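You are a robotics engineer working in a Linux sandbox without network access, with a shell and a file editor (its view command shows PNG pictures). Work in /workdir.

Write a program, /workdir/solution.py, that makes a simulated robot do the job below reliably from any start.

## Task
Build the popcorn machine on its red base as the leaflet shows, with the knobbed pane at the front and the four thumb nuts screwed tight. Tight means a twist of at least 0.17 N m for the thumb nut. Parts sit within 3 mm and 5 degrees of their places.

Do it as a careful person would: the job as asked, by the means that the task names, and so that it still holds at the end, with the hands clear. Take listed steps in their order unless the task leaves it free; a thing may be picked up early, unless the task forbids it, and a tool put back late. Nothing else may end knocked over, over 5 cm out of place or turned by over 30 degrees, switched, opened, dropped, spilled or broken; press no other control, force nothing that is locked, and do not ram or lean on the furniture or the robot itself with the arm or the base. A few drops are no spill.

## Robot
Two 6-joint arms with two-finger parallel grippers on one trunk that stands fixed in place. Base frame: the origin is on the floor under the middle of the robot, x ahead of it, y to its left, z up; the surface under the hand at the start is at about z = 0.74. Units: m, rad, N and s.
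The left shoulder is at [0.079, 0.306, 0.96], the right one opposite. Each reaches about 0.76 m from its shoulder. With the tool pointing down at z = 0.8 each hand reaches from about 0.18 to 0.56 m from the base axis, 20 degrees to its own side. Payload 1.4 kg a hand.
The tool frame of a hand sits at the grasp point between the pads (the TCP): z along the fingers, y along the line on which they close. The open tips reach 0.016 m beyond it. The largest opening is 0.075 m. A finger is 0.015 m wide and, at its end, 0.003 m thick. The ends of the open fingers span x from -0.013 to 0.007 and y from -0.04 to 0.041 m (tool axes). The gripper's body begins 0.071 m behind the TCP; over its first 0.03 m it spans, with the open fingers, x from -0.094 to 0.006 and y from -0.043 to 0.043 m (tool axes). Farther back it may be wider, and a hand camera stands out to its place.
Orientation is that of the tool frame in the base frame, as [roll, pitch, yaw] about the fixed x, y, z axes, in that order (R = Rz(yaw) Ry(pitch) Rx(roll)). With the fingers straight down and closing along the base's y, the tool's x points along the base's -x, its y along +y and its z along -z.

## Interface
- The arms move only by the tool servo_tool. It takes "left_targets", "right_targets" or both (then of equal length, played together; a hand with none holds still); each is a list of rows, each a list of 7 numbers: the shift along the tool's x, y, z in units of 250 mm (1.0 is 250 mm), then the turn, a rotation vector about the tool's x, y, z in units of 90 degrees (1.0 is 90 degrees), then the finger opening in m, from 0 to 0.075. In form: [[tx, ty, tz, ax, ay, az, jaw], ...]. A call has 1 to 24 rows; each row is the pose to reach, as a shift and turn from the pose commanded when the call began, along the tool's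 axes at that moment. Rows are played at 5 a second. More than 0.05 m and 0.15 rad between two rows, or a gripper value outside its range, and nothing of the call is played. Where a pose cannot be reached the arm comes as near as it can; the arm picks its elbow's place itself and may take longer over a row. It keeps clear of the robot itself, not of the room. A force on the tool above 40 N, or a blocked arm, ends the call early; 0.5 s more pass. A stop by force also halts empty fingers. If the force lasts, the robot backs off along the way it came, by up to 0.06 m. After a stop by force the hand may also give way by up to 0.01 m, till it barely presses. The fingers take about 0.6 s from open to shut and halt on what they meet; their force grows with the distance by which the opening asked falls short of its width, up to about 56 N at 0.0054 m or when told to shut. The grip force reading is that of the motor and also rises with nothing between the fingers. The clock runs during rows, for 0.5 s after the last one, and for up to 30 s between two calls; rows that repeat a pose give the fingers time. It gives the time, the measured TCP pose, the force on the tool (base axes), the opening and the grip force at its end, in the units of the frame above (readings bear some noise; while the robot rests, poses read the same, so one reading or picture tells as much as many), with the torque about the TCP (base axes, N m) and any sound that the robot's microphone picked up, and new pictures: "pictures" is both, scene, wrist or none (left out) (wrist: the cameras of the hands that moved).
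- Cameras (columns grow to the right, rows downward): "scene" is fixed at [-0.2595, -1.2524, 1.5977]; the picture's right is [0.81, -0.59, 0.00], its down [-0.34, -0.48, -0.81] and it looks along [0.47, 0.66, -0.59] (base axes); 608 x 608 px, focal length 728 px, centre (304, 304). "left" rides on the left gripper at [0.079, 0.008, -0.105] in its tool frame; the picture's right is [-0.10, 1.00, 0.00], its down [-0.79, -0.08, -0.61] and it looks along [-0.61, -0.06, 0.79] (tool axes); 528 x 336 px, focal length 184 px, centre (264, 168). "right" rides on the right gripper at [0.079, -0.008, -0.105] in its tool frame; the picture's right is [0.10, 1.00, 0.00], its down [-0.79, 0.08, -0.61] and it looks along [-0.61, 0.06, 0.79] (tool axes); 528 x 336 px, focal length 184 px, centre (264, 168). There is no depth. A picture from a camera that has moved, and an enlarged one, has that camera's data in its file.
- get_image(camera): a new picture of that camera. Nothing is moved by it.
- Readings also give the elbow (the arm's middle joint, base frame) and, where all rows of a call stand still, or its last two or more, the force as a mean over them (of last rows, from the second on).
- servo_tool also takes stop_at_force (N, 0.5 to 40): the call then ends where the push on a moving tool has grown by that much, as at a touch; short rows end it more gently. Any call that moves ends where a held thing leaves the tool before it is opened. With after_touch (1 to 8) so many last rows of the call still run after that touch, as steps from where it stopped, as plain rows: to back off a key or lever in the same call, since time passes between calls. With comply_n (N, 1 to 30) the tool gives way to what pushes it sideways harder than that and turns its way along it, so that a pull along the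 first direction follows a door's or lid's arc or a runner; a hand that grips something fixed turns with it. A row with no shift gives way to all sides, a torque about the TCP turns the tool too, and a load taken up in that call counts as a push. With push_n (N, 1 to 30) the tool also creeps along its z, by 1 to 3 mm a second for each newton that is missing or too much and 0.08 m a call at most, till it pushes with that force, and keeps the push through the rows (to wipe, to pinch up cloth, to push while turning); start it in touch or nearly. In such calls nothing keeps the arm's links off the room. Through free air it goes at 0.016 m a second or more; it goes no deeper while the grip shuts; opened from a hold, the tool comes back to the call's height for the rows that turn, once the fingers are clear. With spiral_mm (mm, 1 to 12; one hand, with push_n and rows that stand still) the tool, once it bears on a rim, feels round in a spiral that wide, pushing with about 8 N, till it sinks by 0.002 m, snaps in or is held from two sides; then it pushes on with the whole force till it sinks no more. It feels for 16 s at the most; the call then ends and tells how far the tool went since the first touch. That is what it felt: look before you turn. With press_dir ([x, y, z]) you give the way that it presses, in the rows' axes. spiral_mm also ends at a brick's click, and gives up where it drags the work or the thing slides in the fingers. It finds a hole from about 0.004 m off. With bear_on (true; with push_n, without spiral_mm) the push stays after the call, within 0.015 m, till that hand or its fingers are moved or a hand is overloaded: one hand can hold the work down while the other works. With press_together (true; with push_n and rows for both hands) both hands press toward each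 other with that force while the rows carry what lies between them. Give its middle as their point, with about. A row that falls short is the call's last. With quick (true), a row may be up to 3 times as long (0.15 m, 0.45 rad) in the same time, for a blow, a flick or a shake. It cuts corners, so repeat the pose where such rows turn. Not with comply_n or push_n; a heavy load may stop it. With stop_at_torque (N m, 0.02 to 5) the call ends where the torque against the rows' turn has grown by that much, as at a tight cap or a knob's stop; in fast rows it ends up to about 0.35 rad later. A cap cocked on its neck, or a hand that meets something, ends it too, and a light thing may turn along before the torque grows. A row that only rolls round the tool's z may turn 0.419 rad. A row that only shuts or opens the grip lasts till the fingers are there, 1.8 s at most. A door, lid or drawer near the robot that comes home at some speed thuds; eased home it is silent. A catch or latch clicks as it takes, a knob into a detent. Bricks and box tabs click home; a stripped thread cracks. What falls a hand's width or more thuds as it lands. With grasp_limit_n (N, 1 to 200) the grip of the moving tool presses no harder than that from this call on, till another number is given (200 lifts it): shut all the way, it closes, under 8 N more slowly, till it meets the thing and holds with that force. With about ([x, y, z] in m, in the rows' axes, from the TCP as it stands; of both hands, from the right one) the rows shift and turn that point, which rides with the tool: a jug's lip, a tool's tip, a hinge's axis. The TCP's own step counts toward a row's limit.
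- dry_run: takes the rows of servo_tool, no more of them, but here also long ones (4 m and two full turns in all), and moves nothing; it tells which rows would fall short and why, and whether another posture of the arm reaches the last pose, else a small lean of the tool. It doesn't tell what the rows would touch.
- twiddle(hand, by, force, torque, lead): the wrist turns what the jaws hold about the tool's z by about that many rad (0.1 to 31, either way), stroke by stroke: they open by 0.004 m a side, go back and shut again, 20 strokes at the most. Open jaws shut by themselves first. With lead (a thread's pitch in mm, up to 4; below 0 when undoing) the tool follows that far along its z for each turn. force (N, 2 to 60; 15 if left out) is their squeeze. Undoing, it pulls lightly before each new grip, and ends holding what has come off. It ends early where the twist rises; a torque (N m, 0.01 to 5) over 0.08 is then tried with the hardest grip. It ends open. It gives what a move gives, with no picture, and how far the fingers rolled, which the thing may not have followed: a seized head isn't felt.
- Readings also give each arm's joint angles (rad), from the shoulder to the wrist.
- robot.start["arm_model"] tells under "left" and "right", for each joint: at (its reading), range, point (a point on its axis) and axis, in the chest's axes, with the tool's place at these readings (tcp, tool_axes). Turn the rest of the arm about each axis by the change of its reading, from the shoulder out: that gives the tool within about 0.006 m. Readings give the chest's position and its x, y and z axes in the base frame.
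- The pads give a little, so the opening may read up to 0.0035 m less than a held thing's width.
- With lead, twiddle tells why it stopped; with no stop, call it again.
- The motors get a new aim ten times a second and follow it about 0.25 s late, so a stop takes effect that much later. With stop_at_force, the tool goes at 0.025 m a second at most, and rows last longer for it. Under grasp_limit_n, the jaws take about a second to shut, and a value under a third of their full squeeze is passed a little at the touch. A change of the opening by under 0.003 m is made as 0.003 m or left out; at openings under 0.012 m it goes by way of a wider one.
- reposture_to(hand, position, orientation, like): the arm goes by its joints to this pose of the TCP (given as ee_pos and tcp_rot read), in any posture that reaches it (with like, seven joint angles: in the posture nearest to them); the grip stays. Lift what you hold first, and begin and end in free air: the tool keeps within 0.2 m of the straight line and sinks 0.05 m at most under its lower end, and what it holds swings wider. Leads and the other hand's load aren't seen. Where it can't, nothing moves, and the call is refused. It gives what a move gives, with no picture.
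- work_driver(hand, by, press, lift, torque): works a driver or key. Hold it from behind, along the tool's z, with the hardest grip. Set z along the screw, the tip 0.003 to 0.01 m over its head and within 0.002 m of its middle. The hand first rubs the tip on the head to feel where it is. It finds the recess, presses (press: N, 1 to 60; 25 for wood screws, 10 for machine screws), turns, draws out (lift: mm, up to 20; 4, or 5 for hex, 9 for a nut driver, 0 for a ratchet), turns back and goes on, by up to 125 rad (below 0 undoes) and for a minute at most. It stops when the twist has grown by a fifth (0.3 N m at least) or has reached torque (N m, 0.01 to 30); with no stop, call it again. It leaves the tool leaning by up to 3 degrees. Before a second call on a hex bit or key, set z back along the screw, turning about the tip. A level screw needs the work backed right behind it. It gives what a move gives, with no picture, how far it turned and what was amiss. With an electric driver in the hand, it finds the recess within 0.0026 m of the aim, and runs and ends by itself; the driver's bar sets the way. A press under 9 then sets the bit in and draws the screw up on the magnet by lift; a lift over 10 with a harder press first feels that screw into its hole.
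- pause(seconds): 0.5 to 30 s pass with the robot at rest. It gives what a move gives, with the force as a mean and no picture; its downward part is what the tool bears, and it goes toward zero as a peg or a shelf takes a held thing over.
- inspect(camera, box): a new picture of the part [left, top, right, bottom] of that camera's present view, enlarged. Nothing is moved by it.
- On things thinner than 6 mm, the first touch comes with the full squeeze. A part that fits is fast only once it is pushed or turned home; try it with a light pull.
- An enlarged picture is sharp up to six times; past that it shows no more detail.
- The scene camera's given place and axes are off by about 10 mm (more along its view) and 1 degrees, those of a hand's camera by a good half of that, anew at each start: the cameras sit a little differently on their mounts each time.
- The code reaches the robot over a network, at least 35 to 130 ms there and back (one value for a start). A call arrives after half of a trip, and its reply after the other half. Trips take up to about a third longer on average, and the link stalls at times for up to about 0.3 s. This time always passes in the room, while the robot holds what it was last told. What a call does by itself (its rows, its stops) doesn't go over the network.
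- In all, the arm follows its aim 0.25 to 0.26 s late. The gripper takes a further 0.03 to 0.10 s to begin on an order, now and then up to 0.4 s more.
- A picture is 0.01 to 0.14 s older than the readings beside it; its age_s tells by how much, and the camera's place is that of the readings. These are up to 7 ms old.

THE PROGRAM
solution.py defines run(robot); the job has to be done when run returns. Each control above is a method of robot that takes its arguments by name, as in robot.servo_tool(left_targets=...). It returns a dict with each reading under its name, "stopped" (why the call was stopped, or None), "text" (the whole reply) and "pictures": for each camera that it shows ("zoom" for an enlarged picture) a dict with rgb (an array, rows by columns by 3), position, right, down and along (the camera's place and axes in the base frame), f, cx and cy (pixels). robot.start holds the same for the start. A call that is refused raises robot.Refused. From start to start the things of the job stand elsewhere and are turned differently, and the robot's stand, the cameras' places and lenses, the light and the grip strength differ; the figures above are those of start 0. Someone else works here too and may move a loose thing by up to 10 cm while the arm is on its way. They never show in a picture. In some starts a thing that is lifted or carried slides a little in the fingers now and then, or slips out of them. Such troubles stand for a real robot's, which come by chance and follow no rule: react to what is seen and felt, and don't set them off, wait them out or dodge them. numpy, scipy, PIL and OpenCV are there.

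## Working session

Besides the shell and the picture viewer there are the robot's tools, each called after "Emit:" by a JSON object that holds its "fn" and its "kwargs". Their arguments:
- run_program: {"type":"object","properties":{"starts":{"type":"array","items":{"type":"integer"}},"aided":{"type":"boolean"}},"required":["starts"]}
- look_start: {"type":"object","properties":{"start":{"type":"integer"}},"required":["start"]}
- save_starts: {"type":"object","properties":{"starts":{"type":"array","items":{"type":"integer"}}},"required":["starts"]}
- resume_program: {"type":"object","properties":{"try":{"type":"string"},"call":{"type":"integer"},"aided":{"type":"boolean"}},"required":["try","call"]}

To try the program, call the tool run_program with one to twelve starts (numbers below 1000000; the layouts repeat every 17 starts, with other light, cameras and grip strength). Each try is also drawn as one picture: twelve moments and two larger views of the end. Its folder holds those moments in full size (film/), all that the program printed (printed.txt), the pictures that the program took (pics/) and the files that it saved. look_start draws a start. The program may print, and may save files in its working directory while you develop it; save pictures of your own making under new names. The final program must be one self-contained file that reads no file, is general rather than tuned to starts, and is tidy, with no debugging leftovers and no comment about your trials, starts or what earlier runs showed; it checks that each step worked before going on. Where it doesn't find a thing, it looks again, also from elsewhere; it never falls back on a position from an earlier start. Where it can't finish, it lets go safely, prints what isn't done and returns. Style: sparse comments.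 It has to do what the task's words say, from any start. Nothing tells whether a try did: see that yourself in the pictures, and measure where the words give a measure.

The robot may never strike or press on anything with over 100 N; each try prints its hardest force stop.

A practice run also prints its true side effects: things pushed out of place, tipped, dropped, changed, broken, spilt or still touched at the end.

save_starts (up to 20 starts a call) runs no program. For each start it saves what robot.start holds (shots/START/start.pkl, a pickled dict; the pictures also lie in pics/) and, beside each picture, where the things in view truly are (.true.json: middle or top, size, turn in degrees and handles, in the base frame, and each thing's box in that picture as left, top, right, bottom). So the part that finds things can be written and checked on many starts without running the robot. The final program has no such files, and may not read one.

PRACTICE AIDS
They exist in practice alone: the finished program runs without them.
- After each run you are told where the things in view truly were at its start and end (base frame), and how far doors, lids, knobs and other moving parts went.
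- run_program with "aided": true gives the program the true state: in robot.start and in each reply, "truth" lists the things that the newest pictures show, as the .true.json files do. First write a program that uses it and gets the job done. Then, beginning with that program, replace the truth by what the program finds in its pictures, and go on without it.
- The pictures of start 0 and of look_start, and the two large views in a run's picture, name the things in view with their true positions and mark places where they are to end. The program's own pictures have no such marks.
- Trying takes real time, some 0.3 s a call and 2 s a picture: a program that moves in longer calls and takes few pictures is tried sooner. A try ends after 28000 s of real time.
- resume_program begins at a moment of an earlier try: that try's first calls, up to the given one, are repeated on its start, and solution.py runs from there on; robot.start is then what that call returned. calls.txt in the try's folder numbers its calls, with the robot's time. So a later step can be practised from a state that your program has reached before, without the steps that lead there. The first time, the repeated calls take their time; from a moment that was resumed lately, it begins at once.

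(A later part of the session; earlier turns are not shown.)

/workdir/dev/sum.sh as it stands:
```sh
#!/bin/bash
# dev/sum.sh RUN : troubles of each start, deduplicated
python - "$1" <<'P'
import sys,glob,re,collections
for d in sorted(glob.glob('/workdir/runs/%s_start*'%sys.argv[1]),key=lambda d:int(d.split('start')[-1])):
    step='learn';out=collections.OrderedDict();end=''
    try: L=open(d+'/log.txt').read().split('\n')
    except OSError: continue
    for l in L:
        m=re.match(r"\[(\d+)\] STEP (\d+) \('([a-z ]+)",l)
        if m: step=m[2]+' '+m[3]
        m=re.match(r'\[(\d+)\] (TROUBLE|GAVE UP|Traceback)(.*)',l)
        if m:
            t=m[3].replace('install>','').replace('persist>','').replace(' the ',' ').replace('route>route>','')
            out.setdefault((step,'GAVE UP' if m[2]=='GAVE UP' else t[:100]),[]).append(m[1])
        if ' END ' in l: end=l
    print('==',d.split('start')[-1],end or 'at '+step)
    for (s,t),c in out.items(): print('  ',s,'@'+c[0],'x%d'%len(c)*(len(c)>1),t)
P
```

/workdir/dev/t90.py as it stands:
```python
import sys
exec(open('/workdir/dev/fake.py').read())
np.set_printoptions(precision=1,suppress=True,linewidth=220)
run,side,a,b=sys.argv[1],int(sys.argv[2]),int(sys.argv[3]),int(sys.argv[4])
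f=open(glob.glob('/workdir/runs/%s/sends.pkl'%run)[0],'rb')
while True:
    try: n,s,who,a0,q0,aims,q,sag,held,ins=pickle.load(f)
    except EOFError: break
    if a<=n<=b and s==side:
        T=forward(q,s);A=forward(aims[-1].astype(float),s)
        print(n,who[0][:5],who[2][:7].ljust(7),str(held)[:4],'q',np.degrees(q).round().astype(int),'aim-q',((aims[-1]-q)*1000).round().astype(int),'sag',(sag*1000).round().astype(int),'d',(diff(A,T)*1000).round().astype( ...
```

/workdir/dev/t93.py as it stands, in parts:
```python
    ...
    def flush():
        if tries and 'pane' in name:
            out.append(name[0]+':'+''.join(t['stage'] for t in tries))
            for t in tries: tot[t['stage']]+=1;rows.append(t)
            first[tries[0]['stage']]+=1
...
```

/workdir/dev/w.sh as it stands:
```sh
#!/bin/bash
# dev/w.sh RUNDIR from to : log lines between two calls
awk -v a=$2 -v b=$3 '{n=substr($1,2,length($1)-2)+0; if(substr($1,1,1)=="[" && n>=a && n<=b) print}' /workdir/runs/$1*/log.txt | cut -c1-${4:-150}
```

View /workdir/tmp/x.png

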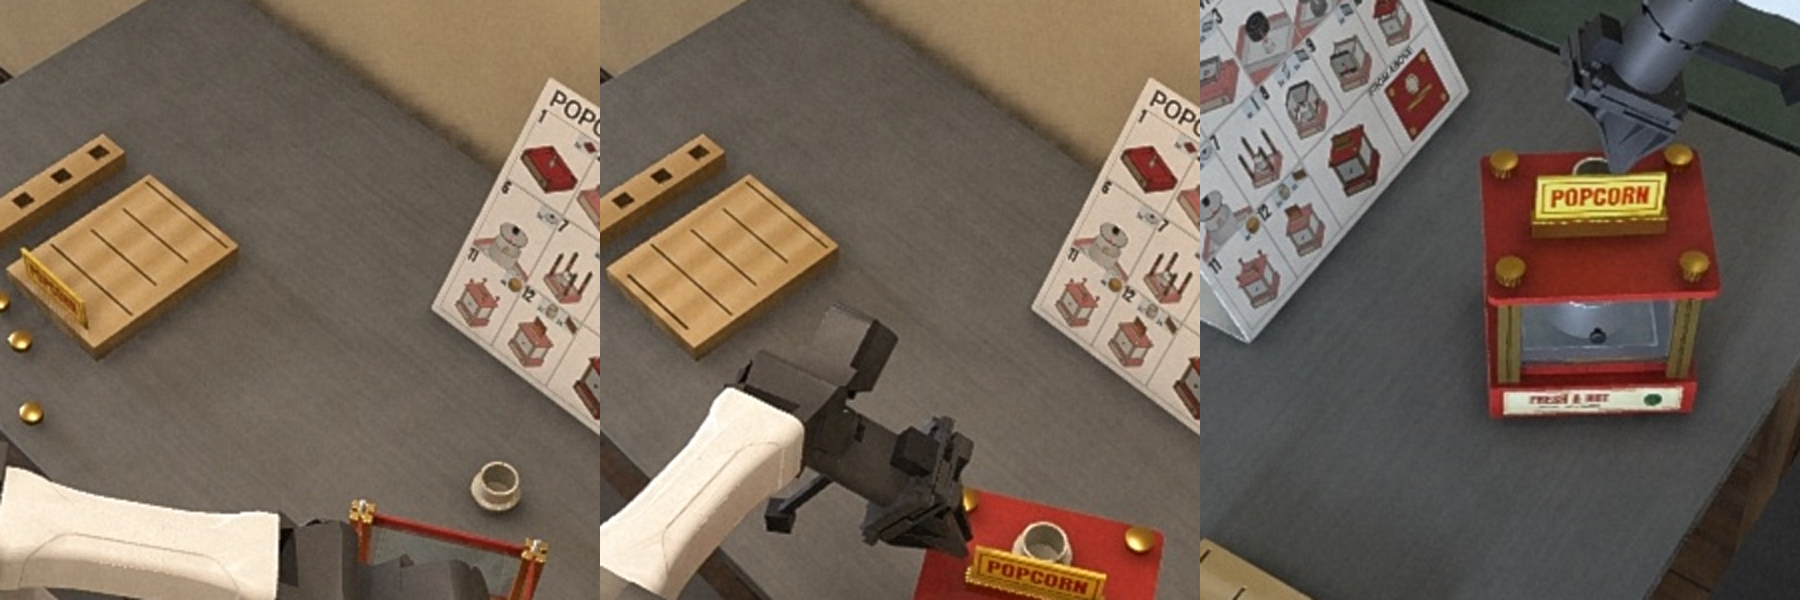

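```bash
cd /workdir && dev/sum.sh 035 | cut -c1-330; f(){ dev/w.sh $1 $2 $3 120 | grep -v "TRUTH\|  fit\|leans\|sight\|view" | sed 's/\] \[.*$/]/' | awk '/catch/{printf "%s ",$0; next}{print; }' | sed -E 's/\[[0-9]+\] +catch [0-9.]+ -?[0-9.]+ //g; s/  +/ /g' | cut -c1-260; }; f 035_start50 2061 2342 | grep -v "^\[[0-9]*\] hover"
```

```text
== 34 [1634] END wall 5120 cpu 346 sim 2897
   13 roof @781   roof is not where it was fetch>relay>pick>pick>grasp:1515
   17 nut @1365   nut is not where it was fetch>turn_over>relay>pick>pick>grasp:1515
   17 nut @1394   nut is not where it was fetch:1632
== 36 [1632] END wall 5369 cpu 350 sim 2919
   0 pan @93   pan is not where it was fetch>pick>pick>grasp:1515
   7 post @503   post did not go in seat:2218
   17 nut @1374 x2  nut is not where it was fetch:1632
== 39 [2127] END wall 6166 cpu 368 sim 3466
   0 pan @132   pan does not sit right install:2257
   5 post @382   post is not where it was fetch>pick>pick>grasp:1515
   11 wide pane @877   left arm is held back fetch>pick>pick>grasp>reach:795
   11 wide pane @977 x5  wide pane did not go in seat:2218
== 40 [1631] END wall 5065 cpu 280 sim 2922
   19 sign @1581   sign is not where it was seat>approach>sight:1939
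== 41 [1877] END wall 6116 cpu 418 sim 3370
   5 post @440 x2  post did not go in seat:2218
   17 nut @1621   nut is not where it was fetch>pick>pick>grasp:1515
== 42 [1641] END wall 4881 cpu 301 sim 3047
   3 stirrer @217   stirrer is not where it was fetch>pick>pick>grasp:1515
   4 lid @281   lid is not where it was seat>approach>travel>glide>send>send:750
   11 wide pane @783 x8  left arm is held back fetch>pick>pick>grasp>reach:795
   11 wide pane @835  GAVE UP
   17 nut @1412   nut is not where it was fetch:1632
== 45 [1694] END wall 5617 cpu 326 sim 3078
   10 narrow pane @666   right arm is held back fetch>pick>pick>grasp>reach:795
   11 wide pane @765   right arm is held back fetch>pick>pick>reach:795
== 46 [1856] END wall 6347 cpu 428 sim 3409
   9 narrow pane @684 x3  narrow pane did not go in seat:2218
   17 nut @1610   nut is not where it was fetch>pick>pick>grasp:1515
== 48 [501] END wall 959 cpu 120 sim 715
   1 heater @142 x2  heater is not where it was fetch>pick>pick>reach>line>steer>send>send:750
   1 heater @155   heater is not where it was fetch>pick>pick>grasp:1515
   6 post @429 x8  left arm is held back fetch>relay>set_down>reach:795
   6 post @482  GAVE UP
   6 post @488 x2  left arm is held back put_back>set_down>reach:795
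== 50 [2343] END wall 6939 cpu 476 sim 3837
   9 narrow pane @761   narrow pane did not go in seat:2218
   10 narrow pane @932 x3  narrow pane did not go in seat:2218
   19 sign @2228   sign did not go in seat:2218
== 54 [1577] END wall 5191 cpu 319 sim 2770
   10 narrow pane @680   narrow pane could not be held over its place seat>slot>hover:1963
== 55 [815] END wall 1460 cpu 187 sim 1210
   1 heater @177 x3  heater does not sit right install:2257
   3 stirrer @407   stirrer is not where it was seat>approach>travel>glide>send>send:750
   6 post @614   post is not where it was fetch>pick>pick>grasp:1515
   8 post @787   post is not where it was fetch>pick>pick>grasp:1515
   8 post @800 x6  post could not be brought within reach fetch:1657
   8 post @805   post is not where it was fetch>relay>pick>pick>grasp:1515
   8 post @815  GAVE UP
[2061] STEP 19 ('sign',) wall 6225 cpu 450 sim 3544
[2061] direct sign inf
[2061] pass 2.49 [(19, array([330., 70., 938.]), array([14.3, 0. , 56. ]), array([-0.5, 0. , -0.9]), array([-43., 0
[2071] gap sign 3.1
[2083] gap sign 3.1
[2101] slot -1 0.12 1
[ 1. 0.7 -2.9] [ -0.7 0.8 -10.6] [2115] hover [ 1.7 -0.6 2.8 -3. -10.8 -8.2]
[2115] second [ 1.7 -0.6 2.8]
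[1.2 0.5 2. ] [ 0.8 1.7 -0.9] [ 0.7 1.8 -1.1] [ 0.9 1.9 -0.2] [ 0.9 1.7 -0.7] [0.5 1.8 0.6] [0.5 1.7 0.5] [0.5 1.6 0.5] [0.4 2. 0.8] [0.4 2.1 0.4] [0.4 2.2 0.7] [2128] slot -1 0.12 -1
[ 2.4 2.6 -0.7] [ 1.8 3.3 -0.8] [-0. 2.8 -0.5] [ 0.1 2.7 -0.8] [-0.3 2.8 -0.7] [ 0.4 2.4 -0.7] [-1.7 -3.5 -3.1] [-3.1 -3.8 -7. ] [2148] hover [ 1.9 -0.7 0.3 -2. -9.3 -11.2]
[2148] second [ 1.9 -0.7 0.3]
[1.6 0.7 2.6] [0.9 1.3 1.8] [0.9 0.9 1.7] [0.9 0.5 2. ] [ 1. -0.2 1.7] [1. 0.1 1.3] [ 0.9 -0.5 0.6] [ 0.8 -0.6 1.3] [ 1. -1.2 0.8] [ 0.8 -1.3 1.9] [ 0.6 -1.4 1.1] [2161] slot -1 0.12 1
[0. 0.2 0.6] [ 0. 0.6 -4. ] [2180] hover [ 1.9 0.8 2.6 4.7 -12.2 0.2]
[2180] second [1.9 0.8 2.6]
[1.5 1. 1.3] [ 1.1 1. -0.4] [0.7 1.7 0.6] [0.7 1.9 0.2] [0.5 2. 0.5] [0.5 2.1 0.7] [0.3 2.3 1.9] [0.4 1.7 1.7] [-0.1 2.3 3. ] [0.2 2.4 2.7] [0.5 3.1 2.8] [2193] slot -1 0.12 -1
[ 0.2 1.1 -0. ] [ 0.6 1.3 -0.3] [-0.1 2.3 -0.1] [ 1.2 1.2 -0.2] [ 0.2 1.7 -0.2] [ 1. 0.5 -0.4] [-2.3 -2.1 -2.4] [-1.8 -2.3 -3.3] [-0.6 -2.8 -8.3] [2214] hover [ 2.1 0.1 0.8 -3.7 -7.9 -2.1]
[2214] second [2.1 0.1 0.8]
[2.8 0.9 4.4] [1.7 2.2 4.1] [0.8 0.3 1.2] [ 0.9 -0.2 2.9] [ 0.9 -0.4 2.4] [ 0.9 -0.6 2.2] [ 0.9 -0.7 2.7] [ 1.1 -0.8 1.5] [ 0.8 -0.9 2.3] [ 0.7 -1.1 2.9] [ 0.7 -1.3 2.8] [2228] CHECKPOINT trouble_2228 time 3728
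[2228] TROUBLE the sign did not go in persist>install>seat:2218
[2229] direct sign 0.95
[2243] slot -1 0.12 1
[ 0.6 2. -4.1] [2261] hover [ 2.2 0.2 -0.2 7.8 -6.1 -0.7]
[2261] second [ 2.2 0.2 -0.2]
[1.6 0.7 0. ] [ 1.2 1.9 -0.4] [ 0.7 1.8 -0.5] [0.8 1.5 0.3] [0.4 1.6 0.3] [0.1 2. 0.3] [0.1 2.4 0.1] [0.5 2.7 0.3] [0.5 2.4 0.6] [0.2 2.6 1.8] [0.3 2.7 2.2] [2274] slot -1 0.12 -1
[ 0.7 1.1 -0.3] [ 0.1 2.2 -0.3] [ 1.4 1.3 -0.4] [ 0.3 0.1 -0.1] [ 0.9 -0.8 -0.6] [-1.3 -3.5 -3.7] [2296] hover [ 2. -0.3 2. 6.7 -10.8 -9.6]
[2296] second [ 2. -0.3 2. ]
[ 2.3 -1.5 -0.7] [ 1.4 -0.4 -0.8] [ 1.3 -0.3 -0.9] [ 1.1 -1.5 -0.9] [ 1.1 -1.6 -0.3] [ 0.7 -1.8 0.6] [ 0.7 -2.2 0.5] [ 0.7 -2.2 0.7] [ 0.8 -2.3 1.3] [ 0.5 -3.2 1. ] [ 0.6 -3.4 1.3] [2309] slot -1 0.12 1
[ 0.8 0.3 -5.3] [2324] hover [ 0.2 1.6 6.1 5.5 -9.7 -0.4]
[2329] second [ 2.2 0.1 -0.1]
[ 1.9 0.9 -3.3] [ 1.3 1.8 -6.3] [2332] sunk 0 [-0.6 0.6 -1.1 5.4 5.2 1.2]
[2333] sunk 1 [-0.8 0.4 -1.1 7.9 7.6 -1.6]
[2339] PLACED sign [ 0.5 -1.3 -0.3 -7.1 -1.7 -4.4] 0.19
[2341] CHECKPOINT 19 time 3833
```

```bash
cd /workdir && cat src/79_screwing.py; grep -h "turns" runs/035_*/log.txt | cut -c1-100 | awk '{$1="";print}' | sort | uniq -c | sort -rn | head -20
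```

```text
# ---------------------------------------------------------------- the thumb nuts

TIGHT = 0.32
WRIST_FRICTION = 0.11
NUT_OPENING = 0.037
RUN_DOWN = 4.5


class Screwing(Fitting):
    def stroke(self, goal, tilt):
        """The longest run of tool poses, at this tilt, that turns a nut at this goal clockwise."""
        place, arm = (self.base.pose() @ goal)[:3, 3], self.right
        tools = astride(place + 0.0205 * Z, bearing(arm, place) - degrees(-150, 150, 7.5), np.full(41, tilt))
        free = self.effort(arm, up(np.array([0, 0.03]))[None] @ tools[:, None]) < 1.0
        free[free] = np.isfinite(self.crowding(arm, up(0.002) @ tools[free][:, None], NUT_OPENING, self.named('nut')))
        return max((tools[i:j] for i, j in np.flatnonzero(np.diff(np.r_[0, free, 0])).reshape(-1, 2)), key=len, default=tools[:0])[:24]

    def stroke_costs(self, goal):
        """For each grip on a nut, how short a stroke it allows."""
        lengths = np.array([len(self.stroke(goal, tilt)) for tilt in TILTS])
        log('strokes', lengths)
        costs = np.where(lengths > 6, 1.2 * (1 - lengths / max(lengths.max(), 1)) + 0.5 * (TILTS > 0.65), np.inf)
        return np.resize(costs, len(KINDS['nut'].grips))

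    def on_stud(self, height):
        self.sight(self.right.held)
        offset = diff(self.where(), self.mates[-1].local)
        log('  PROBE', offset[:3] * 1000)
        return norm(offset[:2]) < 0.003 and offset[2] < height

    def start_nut(self, goal, depth):
        """Set the held nut on its stud and give it a first turn."""
        arm, nut, stud = self.right, self.right.held, self.mates[-1]
        tools = self.stroke(goal, np.arccos(-nut.grip[2, 2]) * -np.sign(nut.grip[2, 0]))
        if len(tools) < 5:
            raise Trouble('there is no room to turn the nut')
        poses = goal @ spun(yaw_of(inv(self.base.pose() @ goal) @ tools @ inv(nut.grip)))
        self.approach(up(depth) @ poses[0], depth)
        for _ in range(5):
            over = self.hover(up(depth + 0.003) @ poses[0], tolerance=0.0015)
            self.settle(up(stud.local[2, 3] + depth - over[2, 3]) @ over, 0.0015)
            if self.on_stud(depth - 0.001):
                break
            self.bear(between(self.where(), up(0.002) @ over, 4))
            if self.on_stud(depth + 0.0005):
                break
        else:
            raise Trouble('the nut missed its stud')
        poses = up(-0.001) @ pose(self.where()[:3, 3] - goal[:3, 3]) @ poses
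        self.rest(self.left)
        arm.grip(0, 2, grasp_limit_n=15)
        self.bear(poses, -2.5 * Z)
        log('  nut turned', diff(self.where(), goal)[:3] * 1000, arm.torque)
        self.let_go(arm, self.base)
        nut.turns = len(poses) / 48

    def pinch(self, nut, squeeze):
        self.right.grip(0, 2, grasp_limit_n=squeeze)
        if not nut.kind.least < self.right.gap < nut.kind.width + 0.004:
            self.right.grip(NUT_OPENING)
            raise Lost(nut)

    def twist(self, T, place):
        """The torque that resists the right hand, at T, about the upright through a place."""
        return self.right.torque[2] + np.cross(T[:3, 3] - place, self.right.load)[2] - WRIST_FRICTION

    def wring(self, tools, place):
        """Turn on in small steps, feeling the twist; True once it is enough."""
        arm, angle, twists = self.right, 0.0, [0, 0]
        while angle < 0.13 * (len(tools) - 1) and arm.gap > KINDS['nut'].least:
            T = about(place, -angle * Z) @ tools[0]
            arm.steer([T] * 2, -0.7 * Z)
            twists.append(self.twist(T, place))
            twist = np.mean(twists[-3:])
            log('   wring', round(angle * 1000), round(-diff(arm.pose(), tools[0])[5] * 1000), round(arm.torque[2], 2), round(twists[-1], 2), diff(arm.pose(), T)[:3] * 1000, round(arm.gap * 1000, 1))
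            if twist > TIGHT or (angle > 0.4 and twist < 0.05):
                return twist > TIGHT
            angle += min((TIGHT - twist) / 7 + 0.01, 0.035)
        return False

    def tighten(self, nut, goal):
        """Run the nut down with a light grip till it binds, then wring it with a hard one."""
        arm, lengths = self.right, [len(self.stroke(goal, tilt)) - 8 * abs(tilt) for tilt in TILTS[:-1]]
        seat = pose(self.lean(goal[:3, 3])) @ goal
        tools, place = self.stroke(seat, TILTS[np.argmax(lengths)]), (self.base.pose() @ seat)[:3, 3]
        self.rest(self.left)
        arm.jaw = NUT_OPENING
        self.travel(arm, arm.joints(up(0.03) @ tools[0])[0])
        binds = bound = tight = False
        for _ in range(int(12 * 48 / len(tools))):
            if norm(diff(arm.pose(), tools[0])[:3]) > 0.002:
                arm.reach(tools[0], 0.002, 0.006)
            self.pinch(nut, 200 if binds else 14)
            if binds:
                tight, bound, binds = self.wring(tools, place), True, False
            else:
                binds = not arm.steer(tools[1:], -0.7 * Z, stop_at_torque=0.1) or self.twist(tools[-1], place) > 0.1
                log('  stroke', _, len(tools), round(arm.torque[2], 2), round(arm.gap * 1000, 1), diff(arm.pose(), tools[-1]) * 1000)
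            done = norm(diff(tools, arm.pose())[:, 3:], axis=1).argmin()
            nut.turns += done / 48
            arm.grip(NUT_OPENING, 3)
            if tight:
                break
            arm.steer(tools[done::-1])
        arm.line(up(0.03) @ arm.pose())
        nut.local = up(0.003 * (not bound)) @ seat
        log('turns', nut.turns, tight)
        if not tight:
            nut.turns *= bound
            raise Trouble('the nut did not come tight')
      5  turns 6.166666666666667 True
      4  turns 6.145833333333334 True
      3  turns 6.229166666666668 True
      3  turns 6.208333333333334 True
      2  turns 6.312500000000001 True
      2  turns 6.291666666666668 True
      2  turns 6.229166666666667 True
      2  turns 6.187500000000001 True
      2  turns 6.125000000000002 True
      2  turns 6.125000000000001 True
      1  turns 6.770833333333334 True
      1  turns 6.458333333333334 True
      1  turns 6.437500000000001 True
      1  turns 6.270833333333334 True
      1  turns 6.250000000000001 True
      1  turns 6.25 True
      1  turns 6.208333333333333 True
      1  turns 6.166666666666668 True
      1  turns 6.166666666666665 True
      1  turns 6.145833333333333 True
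```

```bash
cd /workdir && grep -c "turns.*False" runs/035_*/log.txt | grep -v ":0"; sed "s/'pane' in name/'sign' in name/" dev/t93.py > tmp/t93s.py; python tmp/t93s.py 033 034 035 2>/dev/null | grep "s:" | awk '{printf "%s ",$2}'; echo; f(){ dev/w.sh $1 $2 $3 130 | grep -v "TRUTH\|  fit\|leans\|sight\|view\|CHECKP" | sed -E 's/  +/ /g' | cut -c1-200; }; f 035_start41 385 560 | grep -v hover; echo;  f 035_start36 450 530 | grep -v hover
```

```text
s:. s:. s:. s:. s:. s:.. s:CCCC2CCCCCCCCC2CCCC2CCCCCCCCCCCC s:. s:. s:. s:. s:. s:. s:. s:. s:. s:. s:. s:. s:222222. s:. 
[388] landed [-6.3 -4.5 -3. ] [0.7 0.7 0. ] [ 1.1 -2. -2.9]
[389] slid [ 1.6 -0.9 -2.7]
[390] straight [ 4.3 1.6 -0.1 0.7 -7.5 0.7]
[403] landed [-3. 0. -3.1] [ 0.7 -0.7 0. ] [ 0.8 -0.7 -2.4]
[404] slid [ 1.8 -3.3 -1.8]
[405] straight [ 3.6 -2.2 -1.1 -6.8 -9.1 -8.4]
[417] landed [ 3.2 -4.9 -2.5] [-0.7 0.7 0. ] [ 0.3 0.5 -2.1]
[418] slid [-3. 3.8 -2.3]
[419] straight [ 0.5 4.7 -1.7 7. -9.1 5.8]
[436] landed [-5. -4.8 -2.6] [0.7 0.7 0. ] [ 1.4 -1.7 -3.2]
[437] slid [ 1.4 -0.5 -2.6]
[438] straight [ 4.4 0.6 -0.3 1.7 -13.6 0.7]
[440] TROUBLE the post did not go in persist>install>seat:2218
[441] direct post 0.69
[474] landed [-4.4 -0.4 -3.2] [ 0.7 -0.7 0. ] [ 1.1 -1.4 -2.8]
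[475] slid [ 2.3 -1.8 -3. ]
[476] straight [ 1.3 -1.1 -1.2 -8.2 -6.8 1.2]
[477] sunk 0 [ 16.2 0.2 24.6 1.2 -63.6 -16. ]
[478] sunk 1 [ 10.2 -0.6 24.4 2.7 -40.5 -16.2]
[479] sunk 2 [ 12.5 -0.4 24. 1.6 -42.9 -17.4]
[480] sunk 3 [ 12.8 0.5 23.7 1.5 -43.3 -20.7]
[502] landed [-4.4 -4.5 -3.3] [0.7 0.7 0. ] [ 0.7 -0.3 -1.7]
[503] slid [ 1.7 -2. -3.1]
[504] straight [ 4.6 0.2 -0.8 4. -17.1 -4.5]
[516] landed [ 3.1 -5.4 -2. ] [-0.7 0.7 0. ] [ 1.5 -1.6 -2.8]
[517] slid [-0.1 1.4 -2.1]
[518] straight [ 1.6 4.2 -0.8 6.1 -18.1 -1.2]
[526] landed [-4.2 1.2 -3.3] [ 0.7 -0.7 0. ] [ 1. -1.6 -2.4]
[527] slid [ 0.8 -2.2 -2.3]
[528] straight [ 2.3 -1.6 -1.2 -1.1 -7.9 -10.1]
[529] sunk 0 [ 16.6 0.9 25. 4. -63.8 -26.5]
[530] sunk 1 [ 10.3 -1.4 24.3 1.8 -36.2 -22.1]
[531] sunk 2 [ 10.1 0.2 24.3 2.6 -38.7 -20.1]
[532] sunk 3 [ 11. -0.8 24.3 3. -37.8 -24. ]
[534] TROUBLE the post did not go in persist>install>seat:2218
[535] direct post 0.85

[456] landed [-2.2 -4.3 -2. ] [0.7 0.7 0. ] [ 4.7 -2.9 -6. ]
[457] slid [ 6.1 0. -2.8]
[458] straight [ 4.8 0.3 -6.9 -7.3 -11.1 -13.7]
[470] landed [ 0.6 -3.6 -0.3] [-0.7 0.7 0. ] [ 2.3 -1.9 -4. ]
[471] slid [-12.7 3.7 0.3]
[472] straight [-11.1 4.9 1.1 16.1 28.4 12. ]
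[484] landed [0.8 5.4 1.3] [-0.7 -0.7 0. ] [ 1.5 -0.9 -3.2]
[485] slid [-3.8 4.1 1.5]
[486] straight [-4.3 6. 1.7 28.2 9.2 1.9]
[499] landed [-3.2 -5.7 -3. ] [0.7 0.7 0. ] [ 3.7 -2.3 -5.1]
[500] slid [ 5.6 0.5 -4.9]
[501] straight [ 4.8 0.4 -7.5 -2.3 -6.6 -11.3]
[503] TROUBLE the post did not go in persist>install>seat:2218
[504] direct post 0.7
[525] landed [-3.2 -3.5 -1.3] [0.7 0.7 0. ] [ 4.4 -3. -6. ]
[526] slid [ 0.5 1.6 -3.9]
[527] straight [-0.1 1. -7.4 -6.1 1.9 -9.6]
[528] sunk 0 [-0.1 1.1 1.1 3.2 2.5 -6.8]
[529] sunk 1 [-0.3 0.5 1.1 -1.9 1. -5.9]
```

```bash
cd /workdir && f(){ dev/w.sh $1 $2 $3 130 | grep -v "  fit\|leans\|sight\|view\|CHECKP" | sed -E 's/  +/ /g' | cut -c1-200; }; f 035_start55 125 360 | grep -v hover; echo;  f 035_start39 85 180 | grep -v hover; python dev/t90.py 035_start45 -1 658 668;  python dev/t90.py 035_start45 -1 757 766
```

```text
[127] PLACED pan [-0.6 1.5 1.5 47.2 -1.2 -0.3] 0.75
[130] TRUTH 0 [('pan', [-0.0, 1.0, 8.0], 2)]
[130] STEP 1 ('heater',) wall 374 cpu 54 sim 195
[130] direct heater 0.75
[139] gap heater 51.3
[161] sunk 0 [ 4.3 -2.6 20.3 -19.7 -12. -5. ]
[162] sunk 0 [-0.2 -1.6 2. -2.8 -6.3 8.1]
[163] sunk 1 [-0.5 -1.7 1.6 -3. 3.7 0.7]
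[169] PLACED heater [ 0.5 0.2 2.6 52.8 -5.8 -1.6] 1.3
[176] PLACED heater [-0.1 -0. 3.5 61. -6.8 0.2] 1.73
[177] TROUBLE the heater does not sit right persist>install:2257
[177] direct heater 0.75
[185] gap heater 51.0
[216] sunk 0 [ 3.4 -4.5 19.1 -24.6 -16.6 0.9]
[217] sunk 0 [-0.3 -0.5 1.4 4.4 0.4 -3.7]
[218] sunk 1 [-0.8 -0.6 1.5 2.9 2.3 -2.6]
[224] PLACED heater [ 0.2 0.5 2.3 51.8 1.5 -7.6] 1.16
[232] PLACED heater [-0.7 -0.2 4. 55.2 -7.6 -9.9] 2.0
[233] TROUBLE the heater does not sit right persist>install:2257
[233] direct heater 0.82
[244] gap heater 50.0
[262] sunk 0 [ 5.3 -2.9 28.6 -12.6 -14. -2.8]
[263] sunk 0 [ 0.2 -0.2 3.5 -2. -4.9 7.9]
[264] sunk 1 [ 0.6 -0.4 3.6 -1.4 1.2 -3. ]
[265] sunk 2 [ 0.3 -1.3 3.1 -1.4 1.4 1.3]
[266] sunk 3 [-0.3 -1.4 3.1 0.6 -2.4 -0.2]
[284] sunk 0 [ 4.2 -2.8 22.6 -14.4 -12.2 -3.7]
[285] sunk 0 [-2. -0.8 2.7 3. -4.2 5.8]
[286] sunk 1 [-0. -0.8 2.3 -0.5 -1.2 -3.8]
[287] sunk 2 [ 0.3 -1.1 2.5 -1.3 1.1 1.5]
[288] sunk 3 [ 0.7 -0.7 2.9 0.9 5.1 -9.9]
[295] sunk 0 [ 2.8 -3.6 24. -12.4 -11.7 6.3]
[296] sunk 0 [ 0.7 -1.6 3.1 -7.5 -0.2 -1.9]
[297] sunk 1 [ 0.5 -0.9 2.5 0.6 0.1 -2.5]
[298] sunk 2 [-0.5 -1.1 2.7 -8.8 0.4 -3.9]
[299] sunk 3 [-1.4 -1.8 1.9 1.8 -1.7 2.2]
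[305] PLACED heater [ 0.1 0.3 2.7 54.2 -6.4 -0.9] 1.33
[312] PLACED heater [ 0.3 0.6 2.5 59. -10.8 -0.7] 1.23
[313] TROUBLE the heater does not sit right persist>install:2257
[313] direct heater 0.81
[322] gap heater 50.0
[345] sunk 0 [ 2.6 -4.7 20.1 -19.9 -12.7 2.7]
[346] sunk 0 [ 0.5 0.6 1.4 -3. -2.1 -5.2]
[347] sunk 1 [-1.9 -0.3 1.2 -1.9 -1. 1.2]
[353] PLACED heater [ 0.1 1. 2. 59.5 -5.3 -0.7] 0.97
[355] TRUTH 1 [('pan', [-0.0, 1.0, 8.0], 2), ('heater', [1.0, 0.0, 12.0], 2)]
[355] STEP 2 ('pot',) wall 690 cpu 98 sim 489
[355] direct pot 0.91

[87] leaflet [ 712.5 -437.5 738.4] 2585 0.08355988010312787
[87] STEP 0 ('pan',) wall 305 cpu 47 sim 112
[87] direct pan 1.31
[95] gap pan 2.4
[114] sunk 0 [ 3.8 -7.3 22.5 -29.8 -6.6 -4.7]
[115] sunk 0 [-0.1 0.5 0.7 2.1 2.6 -3.3]
[116] sunk 1 [-1. 0.3 1.3 -4.9 1.6 3.5]
[122] PLACED pan [-0.8 1.4 2.1 35.2 -1.9 2.3] 1.07
[131] PLACED pan [-1. 1.4 2.1 41.9 -1.2 2.2] 1.04
[132] TROUBLE the pan does not sit right persist>install:2257
[132] direct pan 1.62
[141] gap pan 2.4
[159] sunk 0 [ 3.3 -6.9 23.1 -33.7 -13.6 1.5]
[160] sunk 0 [ 2.6 0.4 3.2 11.2 -6.7 1.2]
[161] sunk 1 [ 2.8 1.8 2.8 9.9 -12.9 0.4]
[162] sunk 2 [ 1.9 0.3 -0.2 0.6 -5.8 1.8]
[168] PLACED pan [-0.6 -0.4 -0.1 -2.6 0.2 4. ] 0.16
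[170] TRUTH 0 [('pan', [-1.0, -1.0, 6.0], 0)]
[170] STEP 1 ('heater',) wall 434 cpu 63 sim 262
[170] direct heater 0.93
[179] gap heater 51.1
658 glide view    None q [ 42  43  68  22   4 -17] aim-q [ 6 15 -4  3 -3 -6] sag [0 0 0 0 0 0] d [ -3   3  -7 -11   9  13] 
660 glide grasp   None q [ 20  54  64  12 -61 -43] aim-q [  4  20   7  -6 -10  -7] sag [0 0 0 0 0 0] d [ -4   2 -12  -1  15  14] 
661 steer reach   None q [ 20  55  65  12 -61 -43] aim-q [ 8 16  7 -6 -6 -5] sag [0 0 0 0 0 0] d [ -5   4 -10  -2  12  14] 
662 steer reach   None q [ 23  59  61   7 -59 -38] aim-q [  6  17  -9 -15   6  11] sag [0 1 0 0 0 0] d [ 1  4 -6  0  3 -2] 
663 steer reach   None q [ 25  61  59   5 -57 -36] aim-q [ 5 16 -5 -1  3  5] sag [ 0  3  0 -7  0  1] d [-2  2 -8 -6 13  1] 
664 steer reach   None q [ 25  61  59   5 -58 -36] aim-q [ 0 14 -3  9 -6 -8] sag [ 0  3  0  4 -1  0] d [-2 -1 -8 -5 12  7] 
665 steer reach   None q [ 25  61  57   5 -58 -36] aim-q [-3  6  7  2 -1 -3] sag [ 0  3 -8  4 -1  0] d [-1 -2 -6 -6 11 -1] 
667 steer back_of None q [ 23  58  61   7 -59 -39] aim-q [ -7 -20   9  12 -10 -11] sag [ 0  3  0 -7  0  1] d [-1 -4  8  5 -7  5] 
668 steer back_of None q [ 20  56  63  12 -61 -44] aim-q [ -6 -26  24 -14  -7   5] sag [ 0  3  0 -7  0  1] d [-1 -3  9 10 -8 -3] 
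757 steer reach   None q [ 16  75  57 -47 -73   0] aim-q [  6  15  -5  12  11 -11] sag [ 0  0  0  1  1 -3] d [-1  3 -9 -5 10 -4] 
758 steer reach   None q [ 18  77  53 -45 -72   0] aim-q [ 9 14 -5 10 16 -8] sag [ 0  1  0  4  2 -3] d [-1  5 -8 -5 11 -7] 
759 steer reach   None q [ 18  77  54 -45 -71   0] aim-q [ 8 10  3  2  9  4] sag [ 1  1  1  4  8 -2] d [-3  4 -7 -4 19 -1] 
760 steer reach   None q [ 18  76  53 -45 -71   0] aim-q [ 2 -6 -9 -9 -1 -3] sag [ 1  0 -2  4  5 -2] d [  1   2   8   7 -26   3] 
761 grip pick    None q [ 18  76  53 -45 -71  -1] aim-q [  3  -8  -7 -13  -2  11] sag [ 1  3 -2  0  5 -2] d [  0   2   9   8 -15   5] 
762 steer reach   wide q [ 18  73  54 -40 -71  -3] aim-q [  2 -50  18 -14  -3  33] sag [ 1  3 -2  0  5 -2] d [ -2   1  26  15 -11   5] 
763 steer reach   wide q [ 18  70  55 -40 -71   1] aim-q [ -3 -27  11 -33  -6  19] sag [  1 -38   9 -18  -1  32] d [ -1  -1  17  15 -29   4] 
764 steer reach   wide q [ 18  70  54 -41 -71   0] aim-q [ -5   9  13 -27   1  -8] sag [  0 -16   6 -25   0  12] d [  1  -3  -6   2 -14  -7] 
766 glide hand_ov wide q [ 14 -18 156 -50 -66  -1] aim-q [ -7 -11  15 -40   3   3] sag [ 1  3 -2  0  5 -2] d [  0  -2   3   9 -32  -9] 
```

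```bash
cd /workdir && dev/w.sh 035_start41 372 404 150 | grep -v leans; dev/w.sh 035_start41 535 585 130 | grep -v "leans\|  fit\|sight"; for p in pan heater pot stirrer lid; do echo $p; grep -h "PLACED $p" runs/03[345]_*/log.txt | sed 's/.*\[//; s/\].*//' | awk '{printf "%.0f/%.1f ", sqrt($4*$4+$5*$5),$3}'; echo; done
```

```text
[372]    fit 0372_98 post/r 0.70 0.33 [  4.6  -6.1  -2.8 -28.7 -19.6   2.4]
[375]    fit 0375_99 base/r 0.00 0.50 [-2.6 -0.6  4.5 -3.  -5.6  0.4]
[375]    fit 0375_100 post/r 0.76 0.27 [  2.8  -0.2   0.1  -7.3 -13.8   8.5]
[377]    fit 0377_101 base/l 0.59 0.93 [ 2.7  0.1  0.5 -1.5 -0.6 -3. ]
[377]    fit 0377_102 post/l 0.70 0.29 [-1.5  3.3 -4.1 22.6  4.8 -4.4]
[377]    sight [ 1.7 -0.5  1.8  2.8 -2.4 -1. ] [  0.9  -1.3  -2.  -11.9 -10.    7.2] [ 0.9  0.3 -2.2 -0.9 -0.1 -2.4]
[377] hover [ -0.1  -0.   -0.8   6.3 -16.6  12.7]
[380]    fit 0380_103 base/r 0.00 0.50 [-1.8  0.2 -3.9  7.2 -4.3 -1. ]
[380]    fit 0380_104 post/r 0.74 0.22 [ 1.5  1.  -0.   8.1 -5.8 11.8]
[382]    fit 0382_105 base/l 0.60 0.95 [ 1.2  0.6  0.4 -1.6 -0.3 -1.9]
[382]    fit 0382_106 post/l 0.69 0.26 [ 1.1 -0.3 -1.7 -6.6 -4.   1. ]
[382]    sight [-0.5 -0.2 -1.8 -0.   0.4 -0.8] [ 0.1 -0.5 -0.9 -6.1 -2.2  1.7] [ 1.7  0.6 -0.4 -1.1 -0.3 -1.2]
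[382] hover [ 0.7  2.   3.3 11.6 -8.5  0.9]
[385]    fit 0385_107 base/r 0.00 0.50 [-5.8  3.3 -6.1  0.1  1.7  8.4]
[385]    fit 0385_108 post/r 0.69 0.24 [ 1.3  0.8  0.1  8.4 -5.9  7.5]
[387]    fit 0387_109 base/l 0.61 0.95 [ 1.8  0.7  0.5 -0.6 -0.7 -2. ]
[387]    fit 0387_110 post/l 0.69 0.26 [ 0.7  0.1 -1.3 -3.1 -2.   0.9]
[387]    sight [-0.1 -0.1 -0.1  0.4 -0.3 -0.8] [-0.1  0.1 -0.3  1.3  0.9  0.9] [ 1.8  0.8 -0.2 -0.3 -0.5 -1.3]
[387] hover [ 0.2  1.5 -0.6  3.8 -1.9  2.4]
[388]   landed [-6.3 -4.5 -3. ] [0.7 0.7 0. ] [ 1.1 -2.  -2.9]
[389]   slid [ 1.6 -0.9 -2.7]
[390]   straight [ 4.3  1.6 -0.1  0.7 -7.5  0.7]
[395]    fit 0395_111 base/r 0.00 0.50 [ 8.1 -1.  -2.4 -6.  -9.5  3. ]
[395]    fit 0395_112 post/r 0.62 0.21 [ 1.5  1.3  0.7  6.7 -7.   9.2]
[397]    fit 0397_113 base/l 0.56 0.92 [ 2.   0.7  1.   0.2 -0.4 -1.8]
[397]    fit 0397_114 post/l 0.71 0.26 [-0.2  0.2 -0.8  1.9  1.3 -0. ]
[397]    sight [ 0.7  0.2 -0.1  0.3  0.  -0.6] [-0.6  1.  -0.3  7.2  5.1  1.8] [ 1.2  0.4  0.3  0.2  0.  -1.5]
[397] hover [-3.4 -0.8 -2.4 -4.3 17.4  4.8]
[400]    fit 0400_115 base/r 0.00 0.50 [-2.1  7.3 -2.5  5.   3.3 -3.8]
[400]    fit 0400_116 post/r 0.65 0.22 [ 1.2  0.6  1.3  6.  -4.4 11.7]
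[402]    fit 0402_117 base/l 0.62 0.90 [ 1.2  0.9  1.2 -0.9 -0.5 -1. ]
[402]    fit 0402_118 post/l 0.68 0.24 [-0.3  0.2 -1.2  0.2  0.3 -0.1]
[402]    sight [ 0.7  0.3  0.3 -0.5  0.  -0.3] [-0.   0.   0.2  0.8  0.4  0.4] [ 0.5  0.5  0.3 -0.6 -0.1 -0.9]
[402] hover [-0.2  1.1  1.2  4.1  3.8  2.7]
[403]   landed [-3.   0.  -3.1] [ 0.7 -0.7  0. ] [ 0.8 -0.7 -2.4]
[404]   slid [ 1.8 -3.3 -1.8]
[535] direct post 0.85
[539] view left 0.36 0.97 0.0 0.0
[548] hover [  3.   -1.4   2.6 -23.3  -9.5   0. ]
[554] hover [ 2.1 -0.4  1.5  1.8 -3.3 -2.9]
[559] hover [-2.4 -1.9 -0.1 -3.   9.  -1.1]
[564] hover [ 0.1 -1.4 -0.1 -3.1 -0.5 -0.6]
[565]   landed [-1.4 -2.2 -1.6] [0.7 0.7 0. ] [ 1.   0.9 -2.1]
[566]   slid [-1.2  0.6 -6.2]
[567]   straight [  0.9  -0.3 -10.7 -13.2  -2.4  -4.1]
[568]   sunk 0 [-0.8  1.7 -0.6 -1.1  4.   0.9]
[569]   sunk 1 [ 1.1 -0.  -0.9  4.4  1.6 -6.7]
[575] PLACED post [  1.6  -0.2  -0.4   1.5 -14.9   5. ] 0.17
[577] CHECKPOINT 5 time 794
[578] TRUTH 5 [('pan', [0.0, 0.0, 6.0], 0), ('heater', [-1.0, 1.0, 10.0], 0), ('pot', [-1.0, -0.0, 45.0], 0), ('stirrer', [-4.0, -
[578] STEP 6 ('post',) wall 1234 cpu 134 sim 794
[578] direct post 1.92
[578] relay post left 1.16 [ 331.2 -174.8  738. ] [  0.   0. 130.] [-0.  -0.6 -0.8]
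pan
6/-0.2 3/-0.1 1/0.1 3/-0.1 6/-0.3 3/-0.1 34/2.0 2/-0.3 42/2.0 2/-0.0 48/1.8 2/0.0 2/-0.0 3/0.2 5/-0.1 4/-0.0 1/-0.0 3/-0.0 42/2.1 44/1.9 3/-0.0 6/-0.4 3/-0.2 35/2.1 42/2.1 3/-0.1 2/0.0 2/-0.2 3/-0.1 5/-0.2 5/-0.1 6/0.1 4/-0.2 5/-0.3 47/1.5 
heater
17/0.5 15/0.2 31/0.2 21/0.5 22/0.0 24/0.3 24/-0.2 22/-0.4 62/1.8 31/0.2 62/1.9 31/0.1 25/-0.0 17/-0.0 20/-0.1 27/0.4 25/0.2 23/-0.0 51/2.2 59/2.9 16/0.8 27/0.6 26/-0.2 24/0.1 23/-0.2 25/-0.2 15/-0.0 32/0.2 27/0.1 19/-0.0 20/0.3 25/-0.2 25/-0.0 53/2.6 61/3.5 52/2.3 56/4.0 55/2.7 60/2.5 60/2.0 
pot
2/0.5 1/0.4 4/0.5 2/0.5 5/0.1 3/0.2 2/0.1 4/0.2 3/0.4 2/0.3 36/2.3 39/2.1 40/2.1 38/2.1 2/0.3 4/0.4 3/0.3 2/0.5 3/0.1 5/0.4 2/0.2 1/0.1 4/0.2 2/0.3 3/0.2 3/0.2 1/0.2 2/0.4 4/0.4 4/0.4 2/0.1 2/0.2 2/0.5 9/0.7 4/0.2 1/0.4 
stirrer
9/0.5 5/0.3 6/0.5 12/0.4 6/0.1 4/0.6 6/0.2 2/0.5 10/0.3 10/-0.1 9/-0.1 5/0.3 4/0.3 10/0.4 3/0.3 8/0.3 11/0.4 11/0.4 12/0.1 7/0.4 9/0.5 0/0.4 8/0.2 11/0.3 5/0.5 7/0.4 5/0.5 8/0.5 10/0.5 8/1.0 13/0.0 10/0.2 
lid
2/-0.7 3/-0.4 7/-0.7 1/-0.5 3/-0.6 3/-0.8 4/-0.5 2/-0.3 4/-0.4 3/-0.8 2/-0.9 0/-0.5 1/-0.5 2/-0.4 4/-0.5 2/-0.6 3/-0.8 3/-0.6 1/-0.7 3/-0.5 5/-0.9 5/-0.9 3/-0.7 1/-0.6 1/-0.2 5/-0.7 2/-0.5 4/-0.7 2/-0.5 5/-0.5 9/-0.9 2/-0.8 
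```

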